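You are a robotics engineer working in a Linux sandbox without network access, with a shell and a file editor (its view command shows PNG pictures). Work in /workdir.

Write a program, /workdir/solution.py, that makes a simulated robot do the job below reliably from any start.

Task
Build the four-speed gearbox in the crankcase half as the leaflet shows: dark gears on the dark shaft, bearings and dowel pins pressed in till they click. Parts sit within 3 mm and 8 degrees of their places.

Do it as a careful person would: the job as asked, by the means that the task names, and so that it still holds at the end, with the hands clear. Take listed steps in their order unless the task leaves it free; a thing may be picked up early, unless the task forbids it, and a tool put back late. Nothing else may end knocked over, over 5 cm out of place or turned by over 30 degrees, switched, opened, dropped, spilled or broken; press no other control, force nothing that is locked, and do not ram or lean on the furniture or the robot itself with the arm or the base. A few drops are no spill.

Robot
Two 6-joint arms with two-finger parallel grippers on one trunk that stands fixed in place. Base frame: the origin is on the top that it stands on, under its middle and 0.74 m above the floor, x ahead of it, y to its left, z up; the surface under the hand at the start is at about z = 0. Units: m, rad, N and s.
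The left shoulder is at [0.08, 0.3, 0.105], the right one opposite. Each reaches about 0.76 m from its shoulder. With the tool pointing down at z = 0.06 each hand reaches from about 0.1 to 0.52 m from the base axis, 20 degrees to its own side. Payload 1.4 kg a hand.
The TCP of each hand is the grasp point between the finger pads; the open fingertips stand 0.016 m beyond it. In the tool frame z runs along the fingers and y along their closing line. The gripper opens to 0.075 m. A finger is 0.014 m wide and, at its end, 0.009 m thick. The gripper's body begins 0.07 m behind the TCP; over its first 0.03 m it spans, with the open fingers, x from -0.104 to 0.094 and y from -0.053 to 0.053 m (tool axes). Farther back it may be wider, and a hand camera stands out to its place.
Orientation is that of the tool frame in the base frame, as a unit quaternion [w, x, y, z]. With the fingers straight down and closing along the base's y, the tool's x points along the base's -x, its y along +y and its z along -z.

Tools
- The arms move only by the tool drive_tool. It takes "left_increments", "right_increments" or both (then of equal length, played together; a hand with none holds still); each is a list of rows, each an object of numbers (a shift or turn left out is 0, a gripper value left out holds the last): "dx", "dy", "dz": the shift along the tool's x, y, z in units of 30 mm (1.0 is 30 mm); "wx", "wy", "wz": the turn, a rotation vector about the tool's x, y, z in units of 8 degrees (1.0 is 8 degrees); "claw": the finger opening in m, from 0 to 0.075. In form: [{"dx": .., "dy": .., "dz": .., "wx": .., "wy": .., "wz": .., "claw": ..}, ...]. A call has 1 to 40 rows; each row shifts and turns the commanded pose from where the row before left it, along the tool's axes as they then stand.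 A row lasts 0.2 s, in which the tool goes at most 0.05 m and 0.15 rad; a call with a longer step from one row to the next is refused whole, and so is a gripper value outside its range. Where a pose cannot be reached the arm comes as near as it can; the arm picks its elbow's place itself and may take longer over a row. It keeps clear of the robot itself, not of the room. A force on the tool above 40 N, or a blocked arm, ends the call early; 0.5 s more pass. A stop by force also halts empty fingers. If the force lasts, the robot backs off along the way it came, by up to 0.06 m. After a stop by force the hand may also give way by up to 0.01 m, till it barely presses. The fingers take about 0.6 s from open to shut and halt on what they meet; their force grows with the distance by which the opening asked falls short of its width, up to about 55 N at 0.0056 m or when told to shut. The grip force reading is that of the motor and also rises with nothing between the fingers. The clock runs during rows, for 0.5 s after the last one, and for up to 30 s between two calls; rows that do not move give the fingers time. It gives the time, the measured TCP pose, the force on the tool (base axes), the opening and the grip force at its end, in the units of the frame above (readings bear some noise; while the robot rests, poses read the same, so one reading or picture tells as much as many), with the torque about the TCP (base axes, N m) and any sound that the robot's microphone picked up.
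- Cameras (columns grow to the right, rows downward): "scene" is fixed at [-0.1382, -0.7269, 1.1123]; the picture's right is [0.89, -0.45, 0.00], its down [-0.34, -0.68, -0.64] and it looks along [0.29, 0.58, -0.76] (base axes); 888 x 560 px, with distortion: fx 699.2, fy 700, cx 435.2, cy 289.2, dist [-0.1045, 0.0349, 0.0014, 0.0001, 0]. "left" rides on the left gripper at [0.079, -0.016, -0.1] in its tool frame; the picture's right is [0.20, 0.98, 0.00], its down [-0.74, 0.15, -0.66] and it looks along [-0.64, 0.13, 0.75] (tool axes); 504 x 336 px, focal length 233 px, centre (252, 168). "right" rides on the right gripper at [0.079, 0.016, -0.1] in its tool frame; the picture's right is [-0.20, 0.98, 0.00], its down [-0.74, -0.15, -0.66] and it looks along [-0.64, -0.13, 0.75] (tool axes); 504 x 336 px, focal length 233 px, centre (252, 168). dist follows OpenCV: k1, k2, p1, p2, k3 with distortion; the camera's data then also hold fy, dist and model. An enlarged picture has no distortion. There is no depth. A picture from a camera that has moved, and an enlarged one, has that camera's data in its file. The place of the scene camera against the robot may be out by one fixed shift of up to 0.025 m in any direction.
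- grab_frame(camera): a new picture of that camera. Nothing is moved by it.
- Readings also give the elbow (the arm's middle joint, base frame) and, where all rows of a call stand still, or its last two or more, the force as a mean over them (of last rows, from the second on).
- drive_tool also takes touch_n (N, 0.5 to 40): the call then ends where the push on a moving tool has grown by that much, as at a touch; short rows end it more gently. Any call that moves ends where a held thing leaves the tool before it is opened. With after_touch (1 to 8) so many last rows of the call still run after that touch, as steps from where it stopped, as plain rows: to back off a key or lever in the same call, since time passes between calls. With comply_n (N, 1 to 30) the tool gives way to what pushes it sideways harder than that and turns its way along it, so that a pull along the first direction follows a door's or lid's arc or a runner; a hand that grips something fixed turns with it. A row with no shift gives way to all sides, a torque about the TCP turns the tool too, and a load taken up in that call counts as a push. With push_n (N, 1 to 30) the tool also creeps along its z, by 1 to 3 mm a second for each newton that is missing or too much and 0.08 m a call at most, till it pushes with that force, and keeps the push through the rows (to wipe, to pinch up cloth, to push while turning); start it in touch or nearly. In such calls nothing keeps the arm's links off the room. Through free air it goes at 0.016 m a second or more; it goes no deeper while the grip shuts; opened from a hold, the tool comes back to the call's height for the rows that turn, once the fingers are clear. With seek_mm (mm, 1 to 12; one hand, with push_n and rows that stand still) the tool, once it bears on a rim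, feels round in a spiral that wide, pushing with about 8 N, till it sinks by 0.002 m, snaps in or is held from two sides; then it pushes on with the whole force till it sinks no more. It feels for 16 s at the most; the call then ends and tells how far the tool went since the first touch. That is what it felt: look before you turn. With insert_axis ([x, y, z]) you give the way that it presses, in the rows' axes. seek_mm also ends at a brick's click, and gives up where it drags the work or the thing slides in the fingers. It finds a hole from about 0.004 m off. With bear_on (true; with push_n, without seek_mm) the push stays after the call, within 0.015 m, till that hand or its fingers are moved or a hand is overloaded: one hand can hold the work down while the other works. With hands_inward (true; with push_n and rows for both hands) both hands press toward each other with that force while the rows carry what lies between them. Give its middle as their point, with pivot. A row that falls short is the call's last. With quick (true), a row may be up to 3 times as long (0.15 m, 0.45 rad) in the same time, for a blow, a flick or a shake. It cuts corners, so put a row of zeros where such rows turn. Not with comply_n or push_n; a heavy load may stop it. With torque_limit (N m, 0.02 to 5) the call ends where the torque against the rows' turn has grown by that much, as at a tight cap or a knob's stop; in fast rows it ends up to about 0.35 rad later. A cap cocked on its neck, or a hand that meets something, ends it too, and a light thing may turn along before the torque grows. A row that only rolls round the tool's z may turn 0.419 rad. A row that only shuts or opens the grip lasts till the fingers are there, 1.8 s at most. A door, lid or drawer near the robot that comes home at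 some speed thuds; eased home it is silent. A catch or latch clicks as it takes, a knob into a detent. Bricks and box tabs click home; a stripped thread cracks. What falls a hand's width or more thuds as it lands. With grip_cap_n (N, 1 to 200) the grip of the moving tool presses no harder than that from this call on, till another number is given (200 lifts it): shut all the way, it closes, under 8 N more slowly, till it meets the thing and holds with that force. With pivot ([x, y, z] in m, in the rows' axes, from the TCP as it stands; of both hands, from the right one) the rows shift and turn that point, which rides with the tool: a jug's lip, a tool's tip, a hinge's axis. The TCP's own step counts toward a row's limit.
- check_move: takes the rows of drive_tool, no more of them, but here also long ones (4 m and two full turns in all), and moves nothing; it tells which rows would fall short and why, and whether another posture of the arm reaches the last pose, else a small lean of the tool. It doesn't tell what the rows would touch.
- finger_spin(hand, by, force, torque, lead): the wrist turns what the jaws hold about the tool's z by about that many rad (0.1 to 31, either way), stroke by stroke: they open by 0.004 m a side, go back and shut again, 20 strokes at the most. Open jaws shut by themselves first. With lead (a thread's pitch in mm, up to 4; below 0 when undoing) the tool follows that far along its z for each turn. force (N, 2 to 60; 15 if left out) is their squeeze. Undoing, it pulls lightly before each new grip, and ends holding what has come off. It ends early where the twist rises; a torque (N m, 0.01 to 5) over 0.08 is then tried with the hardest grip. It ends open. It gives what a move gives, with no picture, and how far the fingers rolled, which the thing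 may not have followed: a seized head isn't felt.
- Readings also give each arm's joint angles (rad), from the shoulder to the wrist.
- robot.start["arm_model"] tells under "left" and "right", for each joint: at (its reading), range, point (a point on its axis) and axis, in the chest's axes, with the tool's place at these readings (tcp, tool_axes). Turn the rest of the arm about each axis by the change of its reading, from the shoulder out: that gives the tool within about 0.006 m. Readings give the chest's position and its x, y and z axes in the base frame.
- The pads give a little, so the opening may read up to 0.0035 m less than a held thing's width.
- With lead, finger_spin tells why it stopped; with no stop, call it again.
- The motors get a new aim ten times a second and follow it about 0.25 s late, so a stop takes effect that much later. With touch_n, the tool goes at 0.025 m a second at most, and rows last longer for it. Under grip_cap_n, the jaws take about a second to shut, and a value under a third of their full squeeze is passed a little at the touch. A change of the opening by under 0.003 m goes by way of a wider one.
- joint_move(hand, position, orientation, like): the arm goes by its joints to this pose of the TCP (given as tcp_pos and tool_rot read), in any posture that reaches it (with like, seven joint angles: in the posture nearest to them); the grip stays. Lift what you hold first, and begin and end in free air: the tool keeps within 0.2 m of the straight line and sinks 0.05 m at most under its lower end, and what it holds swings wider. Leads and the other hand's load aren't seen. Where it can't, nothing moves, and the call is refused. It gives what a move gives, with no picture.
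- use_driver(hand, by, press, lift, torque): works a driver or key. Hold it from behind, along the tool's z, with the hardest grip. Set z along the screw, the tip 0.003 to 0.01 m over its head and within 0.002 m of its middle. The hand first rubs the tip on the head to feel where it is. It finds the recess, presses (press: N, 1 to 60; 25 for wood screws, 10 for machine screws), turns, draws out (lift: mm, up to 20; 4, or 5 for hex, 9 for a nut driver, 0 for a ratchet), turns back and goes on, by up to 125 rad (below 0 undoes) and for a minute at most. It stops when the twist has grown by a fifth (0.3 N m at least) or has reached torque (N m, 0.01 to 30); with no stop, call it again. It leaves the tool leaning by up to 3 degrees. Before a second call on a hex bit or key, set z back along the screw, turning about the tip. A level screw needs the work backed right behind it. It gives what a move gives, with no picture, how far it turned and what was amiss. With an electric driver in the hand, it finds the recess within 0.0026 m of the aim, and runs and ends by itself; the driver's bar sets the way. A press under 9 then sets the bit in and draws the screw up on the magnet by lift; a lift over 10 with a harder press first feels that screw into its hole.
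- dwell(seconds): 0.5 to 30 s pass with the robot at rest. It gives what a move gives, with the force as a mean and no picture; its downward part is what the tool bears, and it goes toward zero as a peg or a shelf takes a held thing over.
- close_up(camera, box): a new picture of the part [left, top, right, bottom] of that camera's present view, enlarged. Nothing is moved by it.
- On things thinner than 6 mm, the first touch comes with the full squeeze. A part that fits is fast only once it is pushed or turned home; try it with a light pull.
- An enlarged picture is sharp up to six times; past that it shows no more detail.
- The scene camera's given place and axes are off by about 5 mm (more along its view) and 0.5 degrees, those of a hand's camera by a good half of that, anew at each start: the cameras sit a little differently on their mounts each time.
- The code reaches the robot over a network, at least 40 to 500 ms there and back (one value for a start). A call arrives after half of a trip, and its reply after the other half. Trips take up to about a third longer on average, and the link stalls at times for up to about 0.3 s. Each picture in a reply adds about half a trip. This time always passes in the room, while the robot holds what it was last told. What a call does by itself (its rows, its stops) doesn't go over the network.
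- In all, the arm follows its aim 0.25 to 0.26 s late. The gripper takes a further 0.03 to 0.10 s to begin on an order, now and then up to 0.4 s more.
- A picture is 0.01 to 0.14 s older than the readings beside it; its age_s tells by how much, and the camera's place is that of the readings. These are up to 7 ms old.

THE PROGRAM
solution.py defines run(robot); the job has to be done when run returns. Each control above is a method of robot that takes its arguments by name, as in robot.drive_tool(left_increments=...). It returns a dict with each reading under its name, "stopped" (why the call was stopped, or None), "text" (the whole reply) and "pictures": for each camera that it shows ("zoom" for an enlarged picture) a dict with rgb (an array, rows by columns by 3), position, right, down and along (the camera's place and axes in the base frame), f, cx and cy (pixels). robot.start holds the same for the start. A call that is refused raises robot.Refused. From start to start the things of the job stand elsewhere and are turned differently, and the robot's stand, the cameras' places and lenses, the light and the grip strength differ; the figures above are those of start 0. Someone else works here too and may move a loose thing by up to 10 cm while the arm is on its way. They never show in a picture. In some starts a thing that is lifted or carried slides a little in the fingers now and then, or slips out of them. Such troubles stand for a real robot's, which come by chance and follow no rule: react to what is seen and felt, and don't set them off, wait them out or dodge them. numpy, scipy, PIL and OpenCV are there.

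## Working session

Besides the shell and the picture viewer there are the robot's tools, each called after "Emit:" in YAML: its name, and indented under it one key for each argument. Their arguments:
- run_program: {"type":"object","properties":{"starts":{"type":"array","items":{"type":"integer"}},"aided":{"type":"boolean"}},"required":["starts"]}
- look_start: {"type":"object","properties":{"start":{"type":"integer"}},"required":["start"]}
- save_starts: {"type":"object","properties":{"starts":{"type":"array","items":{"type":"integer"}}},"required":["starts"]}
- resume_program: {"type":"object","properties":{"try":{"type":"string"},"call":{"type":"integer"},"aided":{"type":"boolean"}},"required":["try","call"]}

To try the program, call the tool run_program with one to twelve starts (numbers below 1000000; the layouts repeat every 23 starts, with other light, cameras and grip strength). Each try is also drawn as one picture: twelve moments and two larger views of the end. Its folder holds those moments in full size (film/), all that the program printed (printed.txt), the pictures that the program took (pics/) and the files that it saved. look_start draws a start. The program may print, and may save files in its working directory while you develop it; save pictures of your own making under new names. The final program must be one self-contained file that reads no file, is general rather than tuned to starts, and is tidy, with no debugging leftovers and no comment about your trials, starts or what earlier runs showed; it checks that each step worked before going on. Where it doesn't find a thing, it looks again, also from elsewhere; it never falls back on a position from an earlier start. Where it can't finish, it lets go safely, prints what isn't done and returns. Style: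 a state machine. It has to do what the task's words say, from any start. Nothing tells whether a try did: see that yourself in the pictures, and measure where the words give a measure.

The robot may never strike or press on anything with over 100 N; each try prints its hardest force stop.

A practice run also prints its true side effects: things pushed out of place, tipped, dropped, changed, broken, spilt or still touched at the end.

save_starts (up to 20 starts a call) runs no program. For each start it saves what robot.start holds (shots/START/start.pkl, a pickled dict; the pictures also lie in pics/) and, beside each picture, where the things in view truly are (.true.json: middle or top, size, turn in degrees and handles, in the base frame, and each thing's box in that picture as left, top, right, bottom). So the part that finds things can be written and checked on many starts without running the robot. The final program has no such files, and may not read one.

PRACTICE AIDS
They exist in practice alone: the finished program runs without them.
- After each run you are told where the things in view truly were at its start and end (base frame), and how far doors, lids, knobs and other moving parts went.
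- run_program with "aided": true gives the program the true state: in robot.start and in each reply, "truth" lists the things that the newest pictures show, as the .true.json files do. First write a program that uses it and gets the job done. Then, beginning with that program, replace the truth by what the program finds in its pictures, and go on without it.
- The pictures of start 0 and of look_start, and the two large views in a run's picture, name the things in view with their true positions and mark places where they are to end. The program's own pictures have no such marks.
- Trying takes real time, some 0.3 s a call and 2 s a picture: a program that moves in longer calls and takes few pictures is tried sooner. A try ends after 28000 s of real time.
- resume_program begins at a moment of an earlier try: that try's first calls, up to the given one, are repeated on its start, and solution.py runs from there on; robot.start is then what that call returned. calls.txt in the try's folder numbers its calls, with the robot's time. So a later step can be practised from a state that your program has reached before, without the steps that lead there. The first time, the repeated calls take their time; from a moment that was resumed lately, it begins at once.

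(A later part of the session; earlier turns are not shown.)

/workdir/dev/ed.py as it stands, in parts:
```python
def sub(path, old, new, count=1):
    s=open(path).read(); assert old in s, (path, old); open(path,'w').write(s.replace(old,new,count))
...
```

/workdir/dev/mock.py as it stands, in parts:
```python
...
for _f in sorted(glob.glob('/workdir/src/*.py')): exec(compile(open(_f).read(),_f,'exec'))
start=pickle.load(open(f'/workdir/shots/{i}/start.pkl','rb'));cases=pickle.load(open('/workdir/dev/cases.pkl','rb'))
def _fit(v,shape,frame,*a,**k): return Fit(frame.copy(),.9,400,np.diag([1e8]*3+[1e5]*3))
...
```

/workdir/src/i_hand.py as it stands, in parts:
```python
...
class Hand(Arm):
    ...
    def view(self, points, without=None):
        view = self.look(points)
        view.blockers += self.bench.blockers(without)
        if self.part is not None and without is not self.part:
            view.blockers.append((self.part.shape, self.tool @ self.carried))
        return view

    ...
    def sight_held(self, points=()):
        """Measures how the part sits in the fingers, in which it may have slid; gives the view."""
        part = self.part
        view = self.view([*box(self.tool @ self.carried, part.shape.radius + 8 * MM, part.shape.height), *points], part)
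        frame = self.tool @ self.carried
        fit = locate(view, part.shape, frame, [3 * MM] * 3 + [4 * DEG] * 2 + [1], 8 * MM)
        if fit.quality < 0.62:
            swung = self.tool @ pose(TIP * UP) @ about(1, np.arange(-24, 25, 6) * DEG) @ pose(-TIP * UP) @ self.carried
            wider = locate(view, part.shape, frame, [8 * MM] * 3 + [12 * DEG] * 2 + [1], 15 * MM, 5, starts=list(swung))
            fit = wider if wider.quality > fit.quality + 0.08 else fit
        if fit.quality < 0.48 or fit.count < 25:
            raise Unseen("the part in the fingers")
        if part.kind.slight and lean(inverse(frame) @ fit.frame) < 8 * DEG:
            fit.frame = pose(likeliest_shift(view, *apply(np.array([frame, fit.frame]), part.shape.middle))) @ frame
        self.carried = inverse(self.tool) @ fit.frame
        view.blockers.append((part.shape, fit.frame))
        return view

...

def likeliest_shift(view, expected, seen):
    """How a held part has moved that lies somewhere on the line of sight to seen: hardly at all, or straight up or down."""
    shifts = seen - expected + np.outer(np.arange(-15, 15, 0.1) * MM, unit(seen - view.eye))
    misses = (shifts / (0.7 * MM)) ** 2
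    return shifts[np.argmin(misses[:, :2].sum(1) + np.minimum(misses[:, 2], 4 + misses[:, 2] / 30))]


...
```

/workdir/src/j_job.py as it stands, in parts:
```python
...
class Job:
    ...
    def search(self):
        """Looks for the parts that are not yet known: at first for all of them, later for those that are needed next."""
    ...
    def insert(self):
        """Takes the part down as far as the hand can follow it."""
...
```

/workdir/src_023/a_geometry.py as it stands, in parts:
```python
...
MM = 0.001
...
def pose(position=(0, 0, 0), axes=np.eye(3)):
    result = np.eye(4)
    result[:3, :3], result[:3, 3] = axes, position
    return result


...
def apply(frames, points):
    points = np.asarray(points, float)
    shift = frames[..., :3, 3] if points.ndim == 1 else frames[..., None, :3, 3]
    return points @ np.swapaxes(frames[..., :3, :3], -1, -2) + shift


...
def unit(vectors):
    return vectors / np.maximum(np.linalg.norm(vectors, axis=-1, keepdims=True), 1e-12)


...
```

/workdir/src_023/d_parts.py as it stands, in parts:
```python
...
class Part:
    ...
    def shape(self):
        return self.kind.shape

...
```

```bash
cd /workdir && awk '$1>=646 && $1<=850' runs/023_start37/log.txt | grep -v "fit Case\|centre" | cut -c1-170 | head -120
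```

```text
 646 1398.7   fit dowel pin q0.53 n95 d [ 0.7 -0.   0.5] [-0.1  0.4 29.8] at [ 323.3 -218.3   41.5] z [0.3 0.3]
 646 1398.7    
 646 1398.7 CHOOSE ('dowel pin', 'far pin')
 646 1398.7   plan right  cost 12.7 tilt 34.0 spin -48.0 from [ 490.5 -720.2] 
 646 1398.7 APPROACH 
 649 1417.3   fit dowel pin q0.72 n109 d [-3.5 -1.7  2.3] [-0.   0.   5.3] at [ 487.1 -721.9    2.3] z [0. 0.]
 650 1417.3    
 650 1417.3 GRASP 
 658 1428.8   fit dowel pin q0.66 n108 d [-1.  -1.4  2. ] [-0.1 -0.3  3.5] at [ 488.3 -726.6    2. ] z [-0.3  0. ]
 667 1441.2   fit dowel pin q0.74 n92 d [-4.   7.1  0.5] [  1.2  -1.5 -10.7] at [ 488.4 -724.4   27.5] z [-1.6 -1.2]
 667 1441.2   hold [12.4 -0.2 30.6] [-32.6  -1.5] w 8.3 
 667 1441.2 CARRY 
 667 1441.2   route 38 [ 29  29  44  44  44  44  44  44  44  47  80 142  83]
 670 1451.6   fit dowel pin q0.77 n89 d [-3.8 -6.5  3.2] [ 1.4 -1.7  4.1] at [ 396.4 -381.4   76.2] z [2.9 0.1]
 671 1455.4   hold [12.4 -0.2 30.6] [-32.6  -1.5] w 8.3 short 0.0 spin 72.3
 671 1455.4 ALIGN 
 675 1460.5 ENTER 
 676 1462.9   lower [-0.2  0.6 -3.6] aim -7.0 F [-1.5  1.1  1.3]
 676 1462.9   height 6.4
 676 1462.9 INSERT 
 677 1464.7   bear 10 [-1.5 -0.4 10.1] [ 399.8 -381.9   77.9] False
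 678 1466.4   bear 15 [-1.1 -1.1 15.4] [ 399.  -382.5   76.9] False
 680 1469.6   lower [0.5 0.9 5.5] aim 5.5 F [ 1.6 -0.4 -0.7]
 680 1469.6   height 15.5
 680 1469.6 ALIGN 
 682 1469.6   fit dowel pin q0.67 n91 d [-3.2 -7.2  3.5] [ 0.7  0.5 -5.3] at [ 400.4 -382.6   59.3] z [0.4 0.9]
 683 1472.9 ENTER 
 684 1475.1   lower [-0.6  1.  -4.5] aim -7.0 F [-1.   0.8  1.9]
 684 1475.1   height 5.5
 684 1475.1 INSERT 
 685 1476.7   bear 10 [-1.4  0.   9.9] [ 399.8 -382.2   77.4] False
 686 1478.5   bear 15 [-0.8 -0.5 14.5] [ 398.8 -382.5   76.1] False
 688 1481.5   lower [1.1 0.9 5.9] aim 5.5 F [ 1.  -0.1 -0.3]
 688 1481.5   height 15.9
 688 1481.5 ALIGN 
 691 1482.8   fit dowel pin q0.66 n93 d [-3.4 -7.   3.4] [0.7 0.7 5.1] at [ 400.2 -383.3   59.6] z [0.4 1. ]
 694 1488.8 ENTER 
 695 1490.9   lower [-1.3 -0.4 -4.5] aim -7.0 F [-2.1 -0.2  2.1]
 695 1490.9   height 5.5
 695 1490.9 INSERT 
 696 1492.6   bear 10 [-0.9 -0.1  9.3] [ 398.7 -384.6   77.4] False
 697 1494.3   bear 15 [-0.1  0.1 13.9] [ 398.1 -385.9   76.3] False
 699 1497.5   lower [ 0.1 -0.9  5.6] aim 5.5 F [ 0.5 -0.5 -1.2]
 700 1499.3   height 32.3
 700 1499.3 CARRY 
 703 1501.1   fit dowel pin q0.70 n90 d [-3.6 -7.   3.4] [0.5 0.3 2.4] at [ 399.6 -383.3   76.8] z [0.2 0.8]
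 704 1504.6   hold [12.3 -0.6 30.5] [-32.6  -1.5] w 8.3 short 0.0 spin 72.3
 704 1504.6 ALIGN 
 710 1509.8   fit dowel pin q0.70 n92 d [-3.5 -7.2  3.4] [ 0.6  0.9 -4.2] at [ 401.1 -381.9   61.4] z [-0.8  0.9]
 710 1509.8 ENTER 
 711 1514.5   lower [-1.   1.  -4.3] aim -7.0 F [-2.  -0.4  2.5]
 711 1514.5   height 5.7
 711 1514.5 INSERT 
 712 1516.2   bear 10 [-2.5  0.7  9. ] [ 399.4 -381.9   77.5] False
 713 1518.0   bear 15 [-0.6 -0.6 15.3] [ 398.1 -382.6   76.1] False
 715 1521.3   lower [0.2 0.8 6. ] aim 5.5 F [ 0.4 -0.1 -1. ]
 715 1521.3   height 16.0
 715 1521.3 ALIGN 
 718 1522.6   fit dowel pin q0.67 n90 d [-3.5 -7.1  3.5] [0.7 1.  3.5] at [ 400.3 -383.8   59.1] z [-0.3  1.4]
 724 1532.5 ENTER 
 725 1534.6   lower [ 0.3  0.4 -4.4] aim -7.0 F [-0.9  0.9  2. ]
 725 1534.6   height 5.6
 725 1534.6 INSERT 
 726 1536.4   bear 10 [-0.6 -0.4 10.2] [ 399.2 -382.3   77.3] False
 727 1538.1   bear 15 [-1.6 -0.8 15.1] [ 398.4 -383.2   76.5] False
 729 1541.2   lower [1.8 0.6 4.3] aim 5.5 F [ 1.2 -0.2  0.4]
 729 1541.2   height 14.3
 729 1541.2 ALIGN 
 732 1542.5   fit dowel pin q0.63 n70 d [-1.1 -2.9  1.9] [ -0.5   1.3 -10.9] at [ 406.  -380.    57.9] z [-1.9  0.9]
 733 1545.8 ENTER 
 734 1548.0   lower [-0.1  0.4 -4.1] aim -7.0 F [-1.4  1.   1.6]
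 734 1548.0   height 5.9
 734 1548.0 INSERT 
 735 1549.7   bear 10 [-1.3  0.  10.1] [ 401.3 -383.4   77.2] False
 736 1551.4   bear 15 [-0.4 -1.1 14.8] [ 400.2 -384.6   76.6] False
 738 1554.7   lower [ 1.7 -0.2  5.6] aim 5.5 F [ 0.  -0.9 -0.9]
 739 1556.4   height 32.2
 739 1556.4 CARRY 
 742 1558.2   fit dowel pin q0.72 n83 d [-3.4 -6.7  2.6] [ 1.4  0.9 -6. ] at [ 400.  -382.5   76.3] z [0.2 1.6]
 743 1561.8   hold [12.3 -0.7 30.5] [-32.6  -1.5] w 8.3 short 0.0 spin 72.3
 743 1561.8 ALIGN 
 745 1561.8   fit dowel pin q0.68 n90 d [-3.5 -7.1  3.4] [0.8 1.1 3.7] at [ 400.4 -382.9   60.9] z [-0.5  1.2]
 747 1566.6 ENTER 
 748 1568.9   lower [-0.7 -0.4 -3.9] aim -7.0 F [-1.3  0.2  1.6]
 748 1568.9   height 6.1
 748 1568.9 INSERT 
 749 1570.5   bear 10 [-0.9 -0.4  9.6] [ 399.  -382.2   77.9] False
 750 1572.3   bear 15 [-1.1 -0.8 15.9] [ 398.5 -382.9   77. ] False
 752 1575.6   lower [ 0.6 -0.   4. ] aim 5.5 F [ 0.  -0.9 -0.5]
 752 1575.6   height 14.0
 752 1575.6 ALIGN 
 755 1577.0   fit dowel pin q0.68 n93 d [-3.4 -7.1  3.5] [0.6 1.2 6.3] at [ 398.9 -385.4   59.4] z [-0.2  1.8]
 755 1577.0 ENTER 
 756 1581.2   lower [-1.2 -0.1 -4.3] aim -7.0 F [-0.3  0.   2. ]
 756 1581.2   height 5.7
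 756 1581.2 INSERT 
 757 1582.9   bear 10 [-1.3  0.5  8.7] [ 398.2 -385.3   77.3] False
 758 1584.6   bear 15 [-1.4 -0.9 15.6] [ 397.5 -385.7   76.3] False
 760 1587.8   lower [ 0.2 -0.4  5. ] aim 5.5 F [ 1.  -1.1  0. ]
 760 1587.8   height 15.0
 760 1587.8 ALIGN 
 763 1589.2   fit dowel pin q0.62 n73 d [-0.8 -2.4  0.3] [ -1.    0.9 -21.4] at [ 404.7 -377.5   57.3] z [-1.6 -0.5]
 763 1589.2   fit dowel pin q0.70 n89 d [-3.6 -7.4  3.4] [2.6 1.6 2.7] at [ 401.9 -382.5   60.3] z [0.1 2.5]
 764 1593.0 ENTER 
 765 1595.3   lower [-0.6 -0.7 -4.1] aim -7.0 F [-1.5  0.9  2.3]
 765 1595.3   height 5.9
 765 1595.3 INSERT 
 766 1597.0   bear 10 [-0.2 -0.3 11. ] [ 401.5 -382.8   77.6] False
 767 1598.7   bear 15 [-0.2 -2.2 13.5] [ 401.  -382.9   76.5] False
 769 1601.7   lower [ 0.8 -0.2  5.8] aim 5.5 F [ 1.3 -0.6 -0.7]
 770 1603.5   height 31.4
 770 1603.5 CARRY 
 773 1605.2   fit dowel pin q0.74 n92 d [-3.5 -7.1  3.4] [0.3 0.9 5. ] at [ 398.8 -381.4   75.9] z [-0.4  0.7]
 774 1609.2   hold [12.3 -0.7 30.4] [-32.6  -1.5] w 8.3 short 0.0 spin 72.3
 774 1609.2 ALIGN 
 777 1610.5   fit dowel pin q0.69 n87 d [-3.3 -6.9  3.3] [0.6 1.4 4.9] at [ 398.6 -381.6   60.8] z [-0.5  1.1]
 780 1616.5 ENTER 
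 781 1618.8   lower [-0.6  0.1 -4.6] aim -7.0 F [-1.4  1.1  1.2]
 781 1618.8   height 5.4
 781 1618.8 INSERT 
```

```bash
cd /workdir && cat > dev/pin2.py <<'EOF'
import sys,re,os,numpy as np
for r in sorted(os.listdir('/workdir/runs')):
    if not any(r.startswith(a) for a in sys.argv[1:]) or not os.path.exists(f'/workdir/runs/{r}/log.txt'): continue
    cur=None;out=[]
    for l in open(f'/workdir/runs/{r}/log.txt'):
        w=l.split()
        if len(w)<3: continue
        if w[2].isupper() and w[2].isalpha(): state=w[2]
        if w[2]=='CHOOSE':
            if cur and cur['fits']: out.append(cur)
            cur=dict(call=w[0],fits=[],h=[],tilt='',pre=[]) if 'dowel' in l else None
        if cur is None: continue
        if w[2]=='plan': cur['tilt']=w[3][0]+re.search(r'tilt (\S+)',l).group(1)+(' relay' if 'relay' in l else '')
        if w[2]=='fit' and w[3]=='dowel':
            m=re.search(r'q(\S+) n\d+ d \[(.*?)\]',l);d=np.array(m.group(2).split(),float)
            s=f"{np.linalg.norm(d)*np.sign(d[2]):.1f}({m.group(1)[1:]})"
            if state in('CARRY','ALIGN') or state=='GRASP' and len(cur['pre'])>=2: cur['fits'].append(s)
            elif state in('APPROACH','GRASP'): cur['pre'].append(f"z{re.search(r'at .(.*?)] z',l).group(1).split()[2]}")
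        if w[2]=='height' and state=='ENTER': cur['h'].append(w[3])
    if cur and cur['fits']: out.append(cur)
    for c in out: print(r[2:],c['call'],c['tilt'],*c['pre'],'|',*c['fits'][:4],'| h',*c['h'][:6],len(c['h']))
EOF
python3 dev/pin2.py 020 022 023 | cut -c1-150
```

```text
0_start14 553 r25.0 z-0.1 z-0.1 | 4.9(.73) -3.1(.77) 0.3(.85) | h 3.3 1
0_start14 588 r34.0 z-0.5 z1.5 | -2.3(.75) 1.4(.76) -1.0(.74) -0.3(.74) | h 17.2 16.5 3.0 3
0_start16 662 r15.0 z1.4 z-0.3 | 2.0(.78) -3.9(.84) -0.8(.88) | h 7.5 1
0_start16 703 r5.0 z-3.8 z-1. | 2.4(.77) 1.2(.74) | h 2.6 1
0_start17 623 l10.0 z-2.8 z0.6 | 0.7(.72) -1.9(.80) | h 3.0 1
0_start17 647 r25.0 z0.3 z0.3 | -1.3(.80) -0.1(.79) | h 6.5 1
0_start18 568 r15.0 z4.3 z-0.1 | -0.5(.61) -0.6(.61) -3.5(.85) -0.7(.86) | h 2.4 1
0_start18 596 r34.0 relay z-0.6 z0.7 | 0.7(.76) -0.8(.70) | h 0
0_start18 636 r-5.0 z-1. z-0.8 | -2.6(.76) -1.6(.68) | h 3.4 1
0_start19 674 r10.0 relay z-4.4 z0.4 | 3.8(.74) -1.3(.79) | h 0
0_start19 694 l15.0 z-1. z-0.3 | 4.2(.83) -0.3(.80) -0.1(.76) | h 15.7 1.7 2
0_start20 588 l15.0 z1.6 z-0.8 | 2.0(.81) -0.3(.79) | h 3.1 1
0_start20 615 r20.0 z0.1 z-0.3 | 2.1(.79) -2.6(.81) | h 3.5 1
0_start21 696 r25.0 relay z3. z-1.3 | -1.6(.81) -0.6(.87) | h 0
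0_start21 716 l15.0 z-1.2 z-0.8 | 3.5(.80) -1.1(.80) | h 2.0 1
0_start21 793 r-38.0 relay z5.7 z4.8 | -0.8(.75) -2.0(.73) | h 0
0_start21 811 r20.0 z-1.2 z-0.6 | -2.2(.91) -0.3(.90) | h 6.8 1
0_start22 574 r20.0 relay z2.9 z0.3 | 0.6(.78) -4.6(.91) | h 0
0_start22 599 l15.0 z2.4 z-0.2 | 2.3(.82) -3.1(.80) -1.7(.80) | h 6.7 1
0_start22 706 l-5.0 z-5.6 z0.2 | -1.1(.69) -2.2(.64) | h 4.8 1
0_start35 786 l15.0 z-0.4 z-0.2 | -2.6(.88) -0.9(.88) | h 6.5 1
0_start35 868 r25.0 z0.1 z0.4 | -1.0(.76) -0.9(.80) | h 6.8 1
0_start59 573 r15.0 z-0.4 z-0.2 | 2.2(.77) -1.7(.76) | h 2.4 1
0_start59 624 r-5.0 z-5.3 z0.2 | -1.2(.65) -0.6(.64) | h 6.9 1
2_start48 649 r15.0 z1.2 z0.6 | 2.8(.75) -2.3(.82) | h 5.9 1
2_start48 673 r-22.0 z-2.9 z0.5 | -2.4(.53) -2.8(.53) -5.2(.50) -6.4(.57) | h 0
2_start48 701 r10.0 z-0.6 z0.7 | -2.7(.84) -2.7(.78) | h 2.8 1
2_start50 629 l15.0 z-0. z0.3 | -1.7(.75) -2.0(.83) | h 3.5 1
2_start50 655 r20.0 z-3. z-0.1 | -1.1(.79) -2.0(.75) -2.5(.81) | h 13.3 7.3 2
2_start51 859 l25.0 z1.2 z1.5 | -2.9(.82) 4.6(.82) | h 5.9 1
2_start51 946 l34.0 z2.8 z0.9 | 0.0(.75) 5.3(.78) 4.6(.68) | h 16.4 7.1 2
2_start51 1001 l-31.3 relay z24. z23.8 | 0.1(.72) 0.3(.56) -10.6(.59) | h 0
2_start51 1029 l5.0 z-3.2 z0.8 | 2.4(.73) -1.1(.72) | h 2.1 1
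2_start54 599 r15.0 z-2.9 z0.1 | 3.0(.77) -1.0(.85) | h 2.1 1
2_start54 734 r47.0 relay z3. z0.3 | 4.5(.67) 3.1(.69) | h 0
2_start54 754 r-5.0 z-0.2 z-0.3 | -1.2(.73) -1.8(.65) | h 7.2 1
2_start57 724 r10.0 z-0.2 z0.3 | 3.3(.78) -0.5(.77) | h 1.4 1
2_start57 759 r5.0 z-0.6 z0.9 | 1.6(.74) 1.1(.74) | h 4.2 1
2_start58 644 l15.0 z-0. z0.5 | -1.7(.87) 1.9(.78) | h 2.3 1
2_start58 669 l-10.0 z-5.9 z-0.3 | 4.5(.64) -1.6(.67) | h 3.9 1
2_start64 607 r20.0 z1.7 z-0.1 | 3.5(.76) 0.0(.87) -0.3(.83) | h 17.0 3.5 2
2_start64 641 r34.0 relay z1.2 z1.8 | -5.2(.76) 3.9(.79) | h 0
2_start64 666 r-5.0 z-1.6 z0.3 | -1.2(.69) -1.3(.72) | h 6.5 1
2_start65 683 r5.0 relay z-5.1 z0.9 | 2.6(.75) 0.5(.77) | h 0
2_start65 702 l15.0 z-0.6 z1.1 | 3.2(.74) -1.7(.84) | h 3.7 1
2_start68 618 l15.0 z0.5 z-0.4 | 3.0(.73) 0.8(.77) | h 1.4 1
2_start68 646 r20.0 z3.9 z2. | 2.8(.74) 3.7(.81) 3.4(.72) 4.2(.67) | h 5.1 7.1 5.7 5.5 6.1 6.1 12
2_start82 597 r15.0 z-0.6 z0.3 | 1.9(.75) -1.8(.84) | h 4.2 1
2_start82 625 r-5.0 z-0.8 z-1.2 | 2.8(.65) -1.4(.70) -0.4(.58) -5.2(.59) | h 14.6 13.9 33.2 14.1 3.7 5
3_start24 751 l15.0 z0.8 z0.9 | 1.2(.81) -0.9(.87) | h 7.2 1
3_start24 778 r20.0 z0.4 z0.1 | 3.5(.76) 0.9(.84) | h 6.9 1
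3_start26 607 r15.0 z1.6 z0.3 | 3.1(.81) -1.5(.84) | h 4.1 1
3_start26 637 r-5.0 z-0.9 z0.3 | 1.4(.64) 0.3(.69) | h 2.1 1
3_start30 658 r20.0 z0.6 z0.1 | 3.0(.80) 1.2(.76) | h 4.2 1
3_start30 683 r0.0 z-2. z-0.7 | 0.9(.66) -1.3(.71) | h 1.5 1
3_start37 617 r25.0 z-0.2 z-0. | 1.4(.73) 0.9(.86) | h 3.4 1
3_start37 646 r34.0 z2.3 z2. | 8.2(.74) 8.2(.77) 8.6(.67) 8.5(.66) | h 6.4 5.5 5.5 5.7 5.6 5.9 12
3_start37 830 r-5.0 z-1.3 z0. | -1.9(.73) -0.4(.68) | h 1.3 1
3_start39 619 r20.0 z0.3 z0.3 | 1.5(.78) 2.0(.80) | h 3.5 1
3_start39 647 r5.0 z-0.4 z0.2 | 0.8(.73) -0.7(.76) | h 5.7 1
3_start40 696 l10.0 z-4.3 z0.8 | 0.7(.70) -0.8(.79) | h 2.8 1
3_start40 723 r25.0 z-0.6 z0.8 | 1.0(.73) -1.0(.78) | h 5.3 1
3_start43 654 l15.0 z0.9 z-0.2 | 2.2(.82) -2.1(.89) | h 3.8 1
3_start43 685 r20.0 z-0.3 z-0. | 2.7(.80) -1.0(.83) | h 6.6 1
3_start44 735 l34.0 z0.6 z-0.7 | 2.4(.69) -0.8(.80) -1.4(.71) | h 13.9 4.3 2
3_start44 776 r30.0 z1.1 z0.9 | 2.0(.79) 2.2(.79) | h 6.9 1
3_start84 600 r20.0 z2.5 z1.8 | 5.3(.82) 2.3(.85) 4.0(.70) 2.9(.69) | h 6.8 5.8 5.7 6.2 4
3_start84 658 r20.0 z-0.8 z-0.2 | 0.0(.64) -2.0(.84) -2.3(.73) | h 16.1 0.7 2
3_start88 789 l15.0 z0.2 z0.7 | -1.8(.81) -1.9(.85) | h 0.9 1
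3_start88 820 r20.0 z-1.5 z0.2 | 2.5(.75) -0.9(.85) | h 7.0 1
```

```bash
cd /workdir && cat > /tmp/e2.py <<'EOF'
import sys; sys.path.insert(0,'/workdir/dev')
from ed import sub
sub('src/i_hand.py','''            fit.frame = pose(likeliest_shift(view, *apply(np.array([frame, fit.frame]), part.shape.middle))) @ frame
''','''            expected, seen = apply(np.array([frame, fit.frame]), part.shape.middle)
            fit.frame = pose(likeliest_shift(view, expected, seen, (1.5 if fit.quality > 0.64 else 6) * MM)) @ frame
''')
sub('src/i_hand.py','''def likeliest_shift(view, expected, seen):
    """How a held part has moved that lies somewhere on the line of sight to seen: hardly at all, or straight up or down."""
    shifts = seen - expected + np.outer(np.arange(-15, 15, 0.1) * MM, unit(seen - view.eye))
    misses = (shifts / (0.7 * MM)) ** 2
    return shifts[np.argmin(misses[:, :2].sum(1) + np.minimum(misses[:, 2], 4 + misses[:, 2] / 30))]
''','''def likeliest_shift(view, expected, seen, doubt):
    """How a held part has moved that lies at seen, give or take doubt along the line of sight: most likely hardly at
    all, or else straight up or down."""
    ways = np.arange(-15, 15, 0.1) * MM
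    shifts = seen - expected + np.outer(ways, unit(seen - view.eye))
    misses = (shifts / (0.7 * MM)) ** 2
    costs = misses[:, :2].sum(1) + np.minimum(misses[:, 2], 4 + misses[:, 2] / 30) + (ways / doubt) ** 2
    return shifts[np.argmin(costs)]
''')
EOF
python3 /tmp/e2.py && python3 dev/build.py && (timeout 400 python3 dev/mock.py 6 > /tmp/m6.txt 2>&1 & timeout 400 python3 dev/mock.py 10 > /tmp/m10.txt 2>&1; wait); tail -3 /tmp/m6.txt /tmp/m10.txt
```

```text
tail: option used in invalid context -- 3
```

```bash
cd /workdir && for f in /tmp/m6.txt /tmp/m10.txt; do tail -n 3 $f; done; grep -c EXC /tmp/mock6/log.txt /tmp/mock10/log.txt; head -30 /tmp/mock6/log.txt | cut -c1-200
```

```text
left 0 t 661.1000000000062 real 126
left 0 t 748.900000000019 real 160
/tmp/mock6/log.txt:0
/tmp/mock10/log.txt:0
   0    0.0 SURVEY 
   2   10.0   case [ 387.5 -316.     0. ] card [ 572.5 -316.     0. ] missing ['bearing', 'main shaft', 'counter shaft', 'kick shaft', 'white bright gear', 'red bright gear', 'red dark gear', 'yellow 
   2   10.0    
   2   10.0 SEARCH 
   8   10.0   case [ 387.5 -316.     0. ] card [ 572.5 -316.     0. ] missing []
   8   10.0    bearing [ 252. -396.] 100; bearing [141. -36.] 100; main shaft [ 440. -457.] 100; counter shaft [ 443. -512.] 100; kick shaft [ 498. -393.] 100; white bright gear [270.   8.] 100; red b
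   8   10.0 CHOOSE ('bearing', 'main')
  12   23.5   fit Fingers q0.90 n400 d [0. 0. 0.] [0. 0. 0.] at [0. 0. 0.] z [0. 0.]
  13   23.5   fit Case q0.90 n400 d [0. 0. 0.] [0. 0. 0.] at [ 387.5 -316.     0. ] z [0. 0.]
  14   23.5   fit Case q0.90 n400 d [0. 0. 0.] [0. 0. 0.] at [ 387.5 -316.     0. ] z [0. 0.]
  14   23.5   plan right  cost 8.2 tilt 10.0 spin 0.0 from [ 252. -396.] 
  14   23.5 APPROACH 
  17   27.9   fit bearing q0.90 n400 d [0. 0. 0.] [0. 0. 0.] at [ 252. -396.    0.] z [0. 0.]
  18   27.9    
  18   27.9 GRASP 
  19   29.4   centre True 0 [ 0.4 -0.1] h 1.0
  21   30.5   fit bearing q0.90 n400 d [0. 0. 0.] [-0.  0. -0.] at [ 252. -396.    0.] z [ 0. -0.]
  22   31.8   centre True 1 [-0.1 -0.1] h 0.1
  25   34.0   fit bearing q0.90 n400 d [0. 0. 0.] [0. 0. 0.] at [ 252.5 -396.2   21.7] z [ 0.2 -0.1]
  25   34.0   hold [ 1.3  0.1 21.9] [-9.2  0.3] w 32.0 
  25   34.0 CARRY 
  25   34.0   route 21 [29 31 39 49 61 81 81 81 81 81 81 81 81 81 81 81 81 80 80 67 57]
  27   39.5   fit Case q0.90 n400 d [0. 0. 0.] [0. 0. 0.] at [ 387.5 -316.     0. ] z [0. 0.]
  28   39.5   fit bearing q0.90 n400 d [0. 0. 0.] [ 0.  0. -0.] at [ 387.6 -275.7   55.7] z [0.2 0. ]
  29   41.6     . drive r 4  p [ 386.6 -273.6   61.5] F [0 0 0] w 32.0 0  {'heard': 'snap'}
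  29   41.6   hold [ 1.3  0.1 21.9] [-9.2  0.3] w 32.0 short 6.8 spin -72.0
  29   41.6 ALIGN 
  29   41.6   centre True 0 [-1.  -0.3] h -0.8
  30   41.6   fit Case q0.90 n400 d [0. 0. 0.] [0. 0. 0.] at [ 387.5 -316.     0. ] z [0. 0.]
  31   42.9   centre True 1 [ 0.1 -0.3] h -0.8
```

```bash
cd /workdir && rm -rf src_024 && cp -r src src_024 && cp solution.py /tmp/solution_024.py && grep -n "^VERBOSE\|^STOP_AFTER\|^DROP" solution.py
```

```text
2619:VERBOSE=0
2620:STOP_AFTER=0
2621:DROP={}
```

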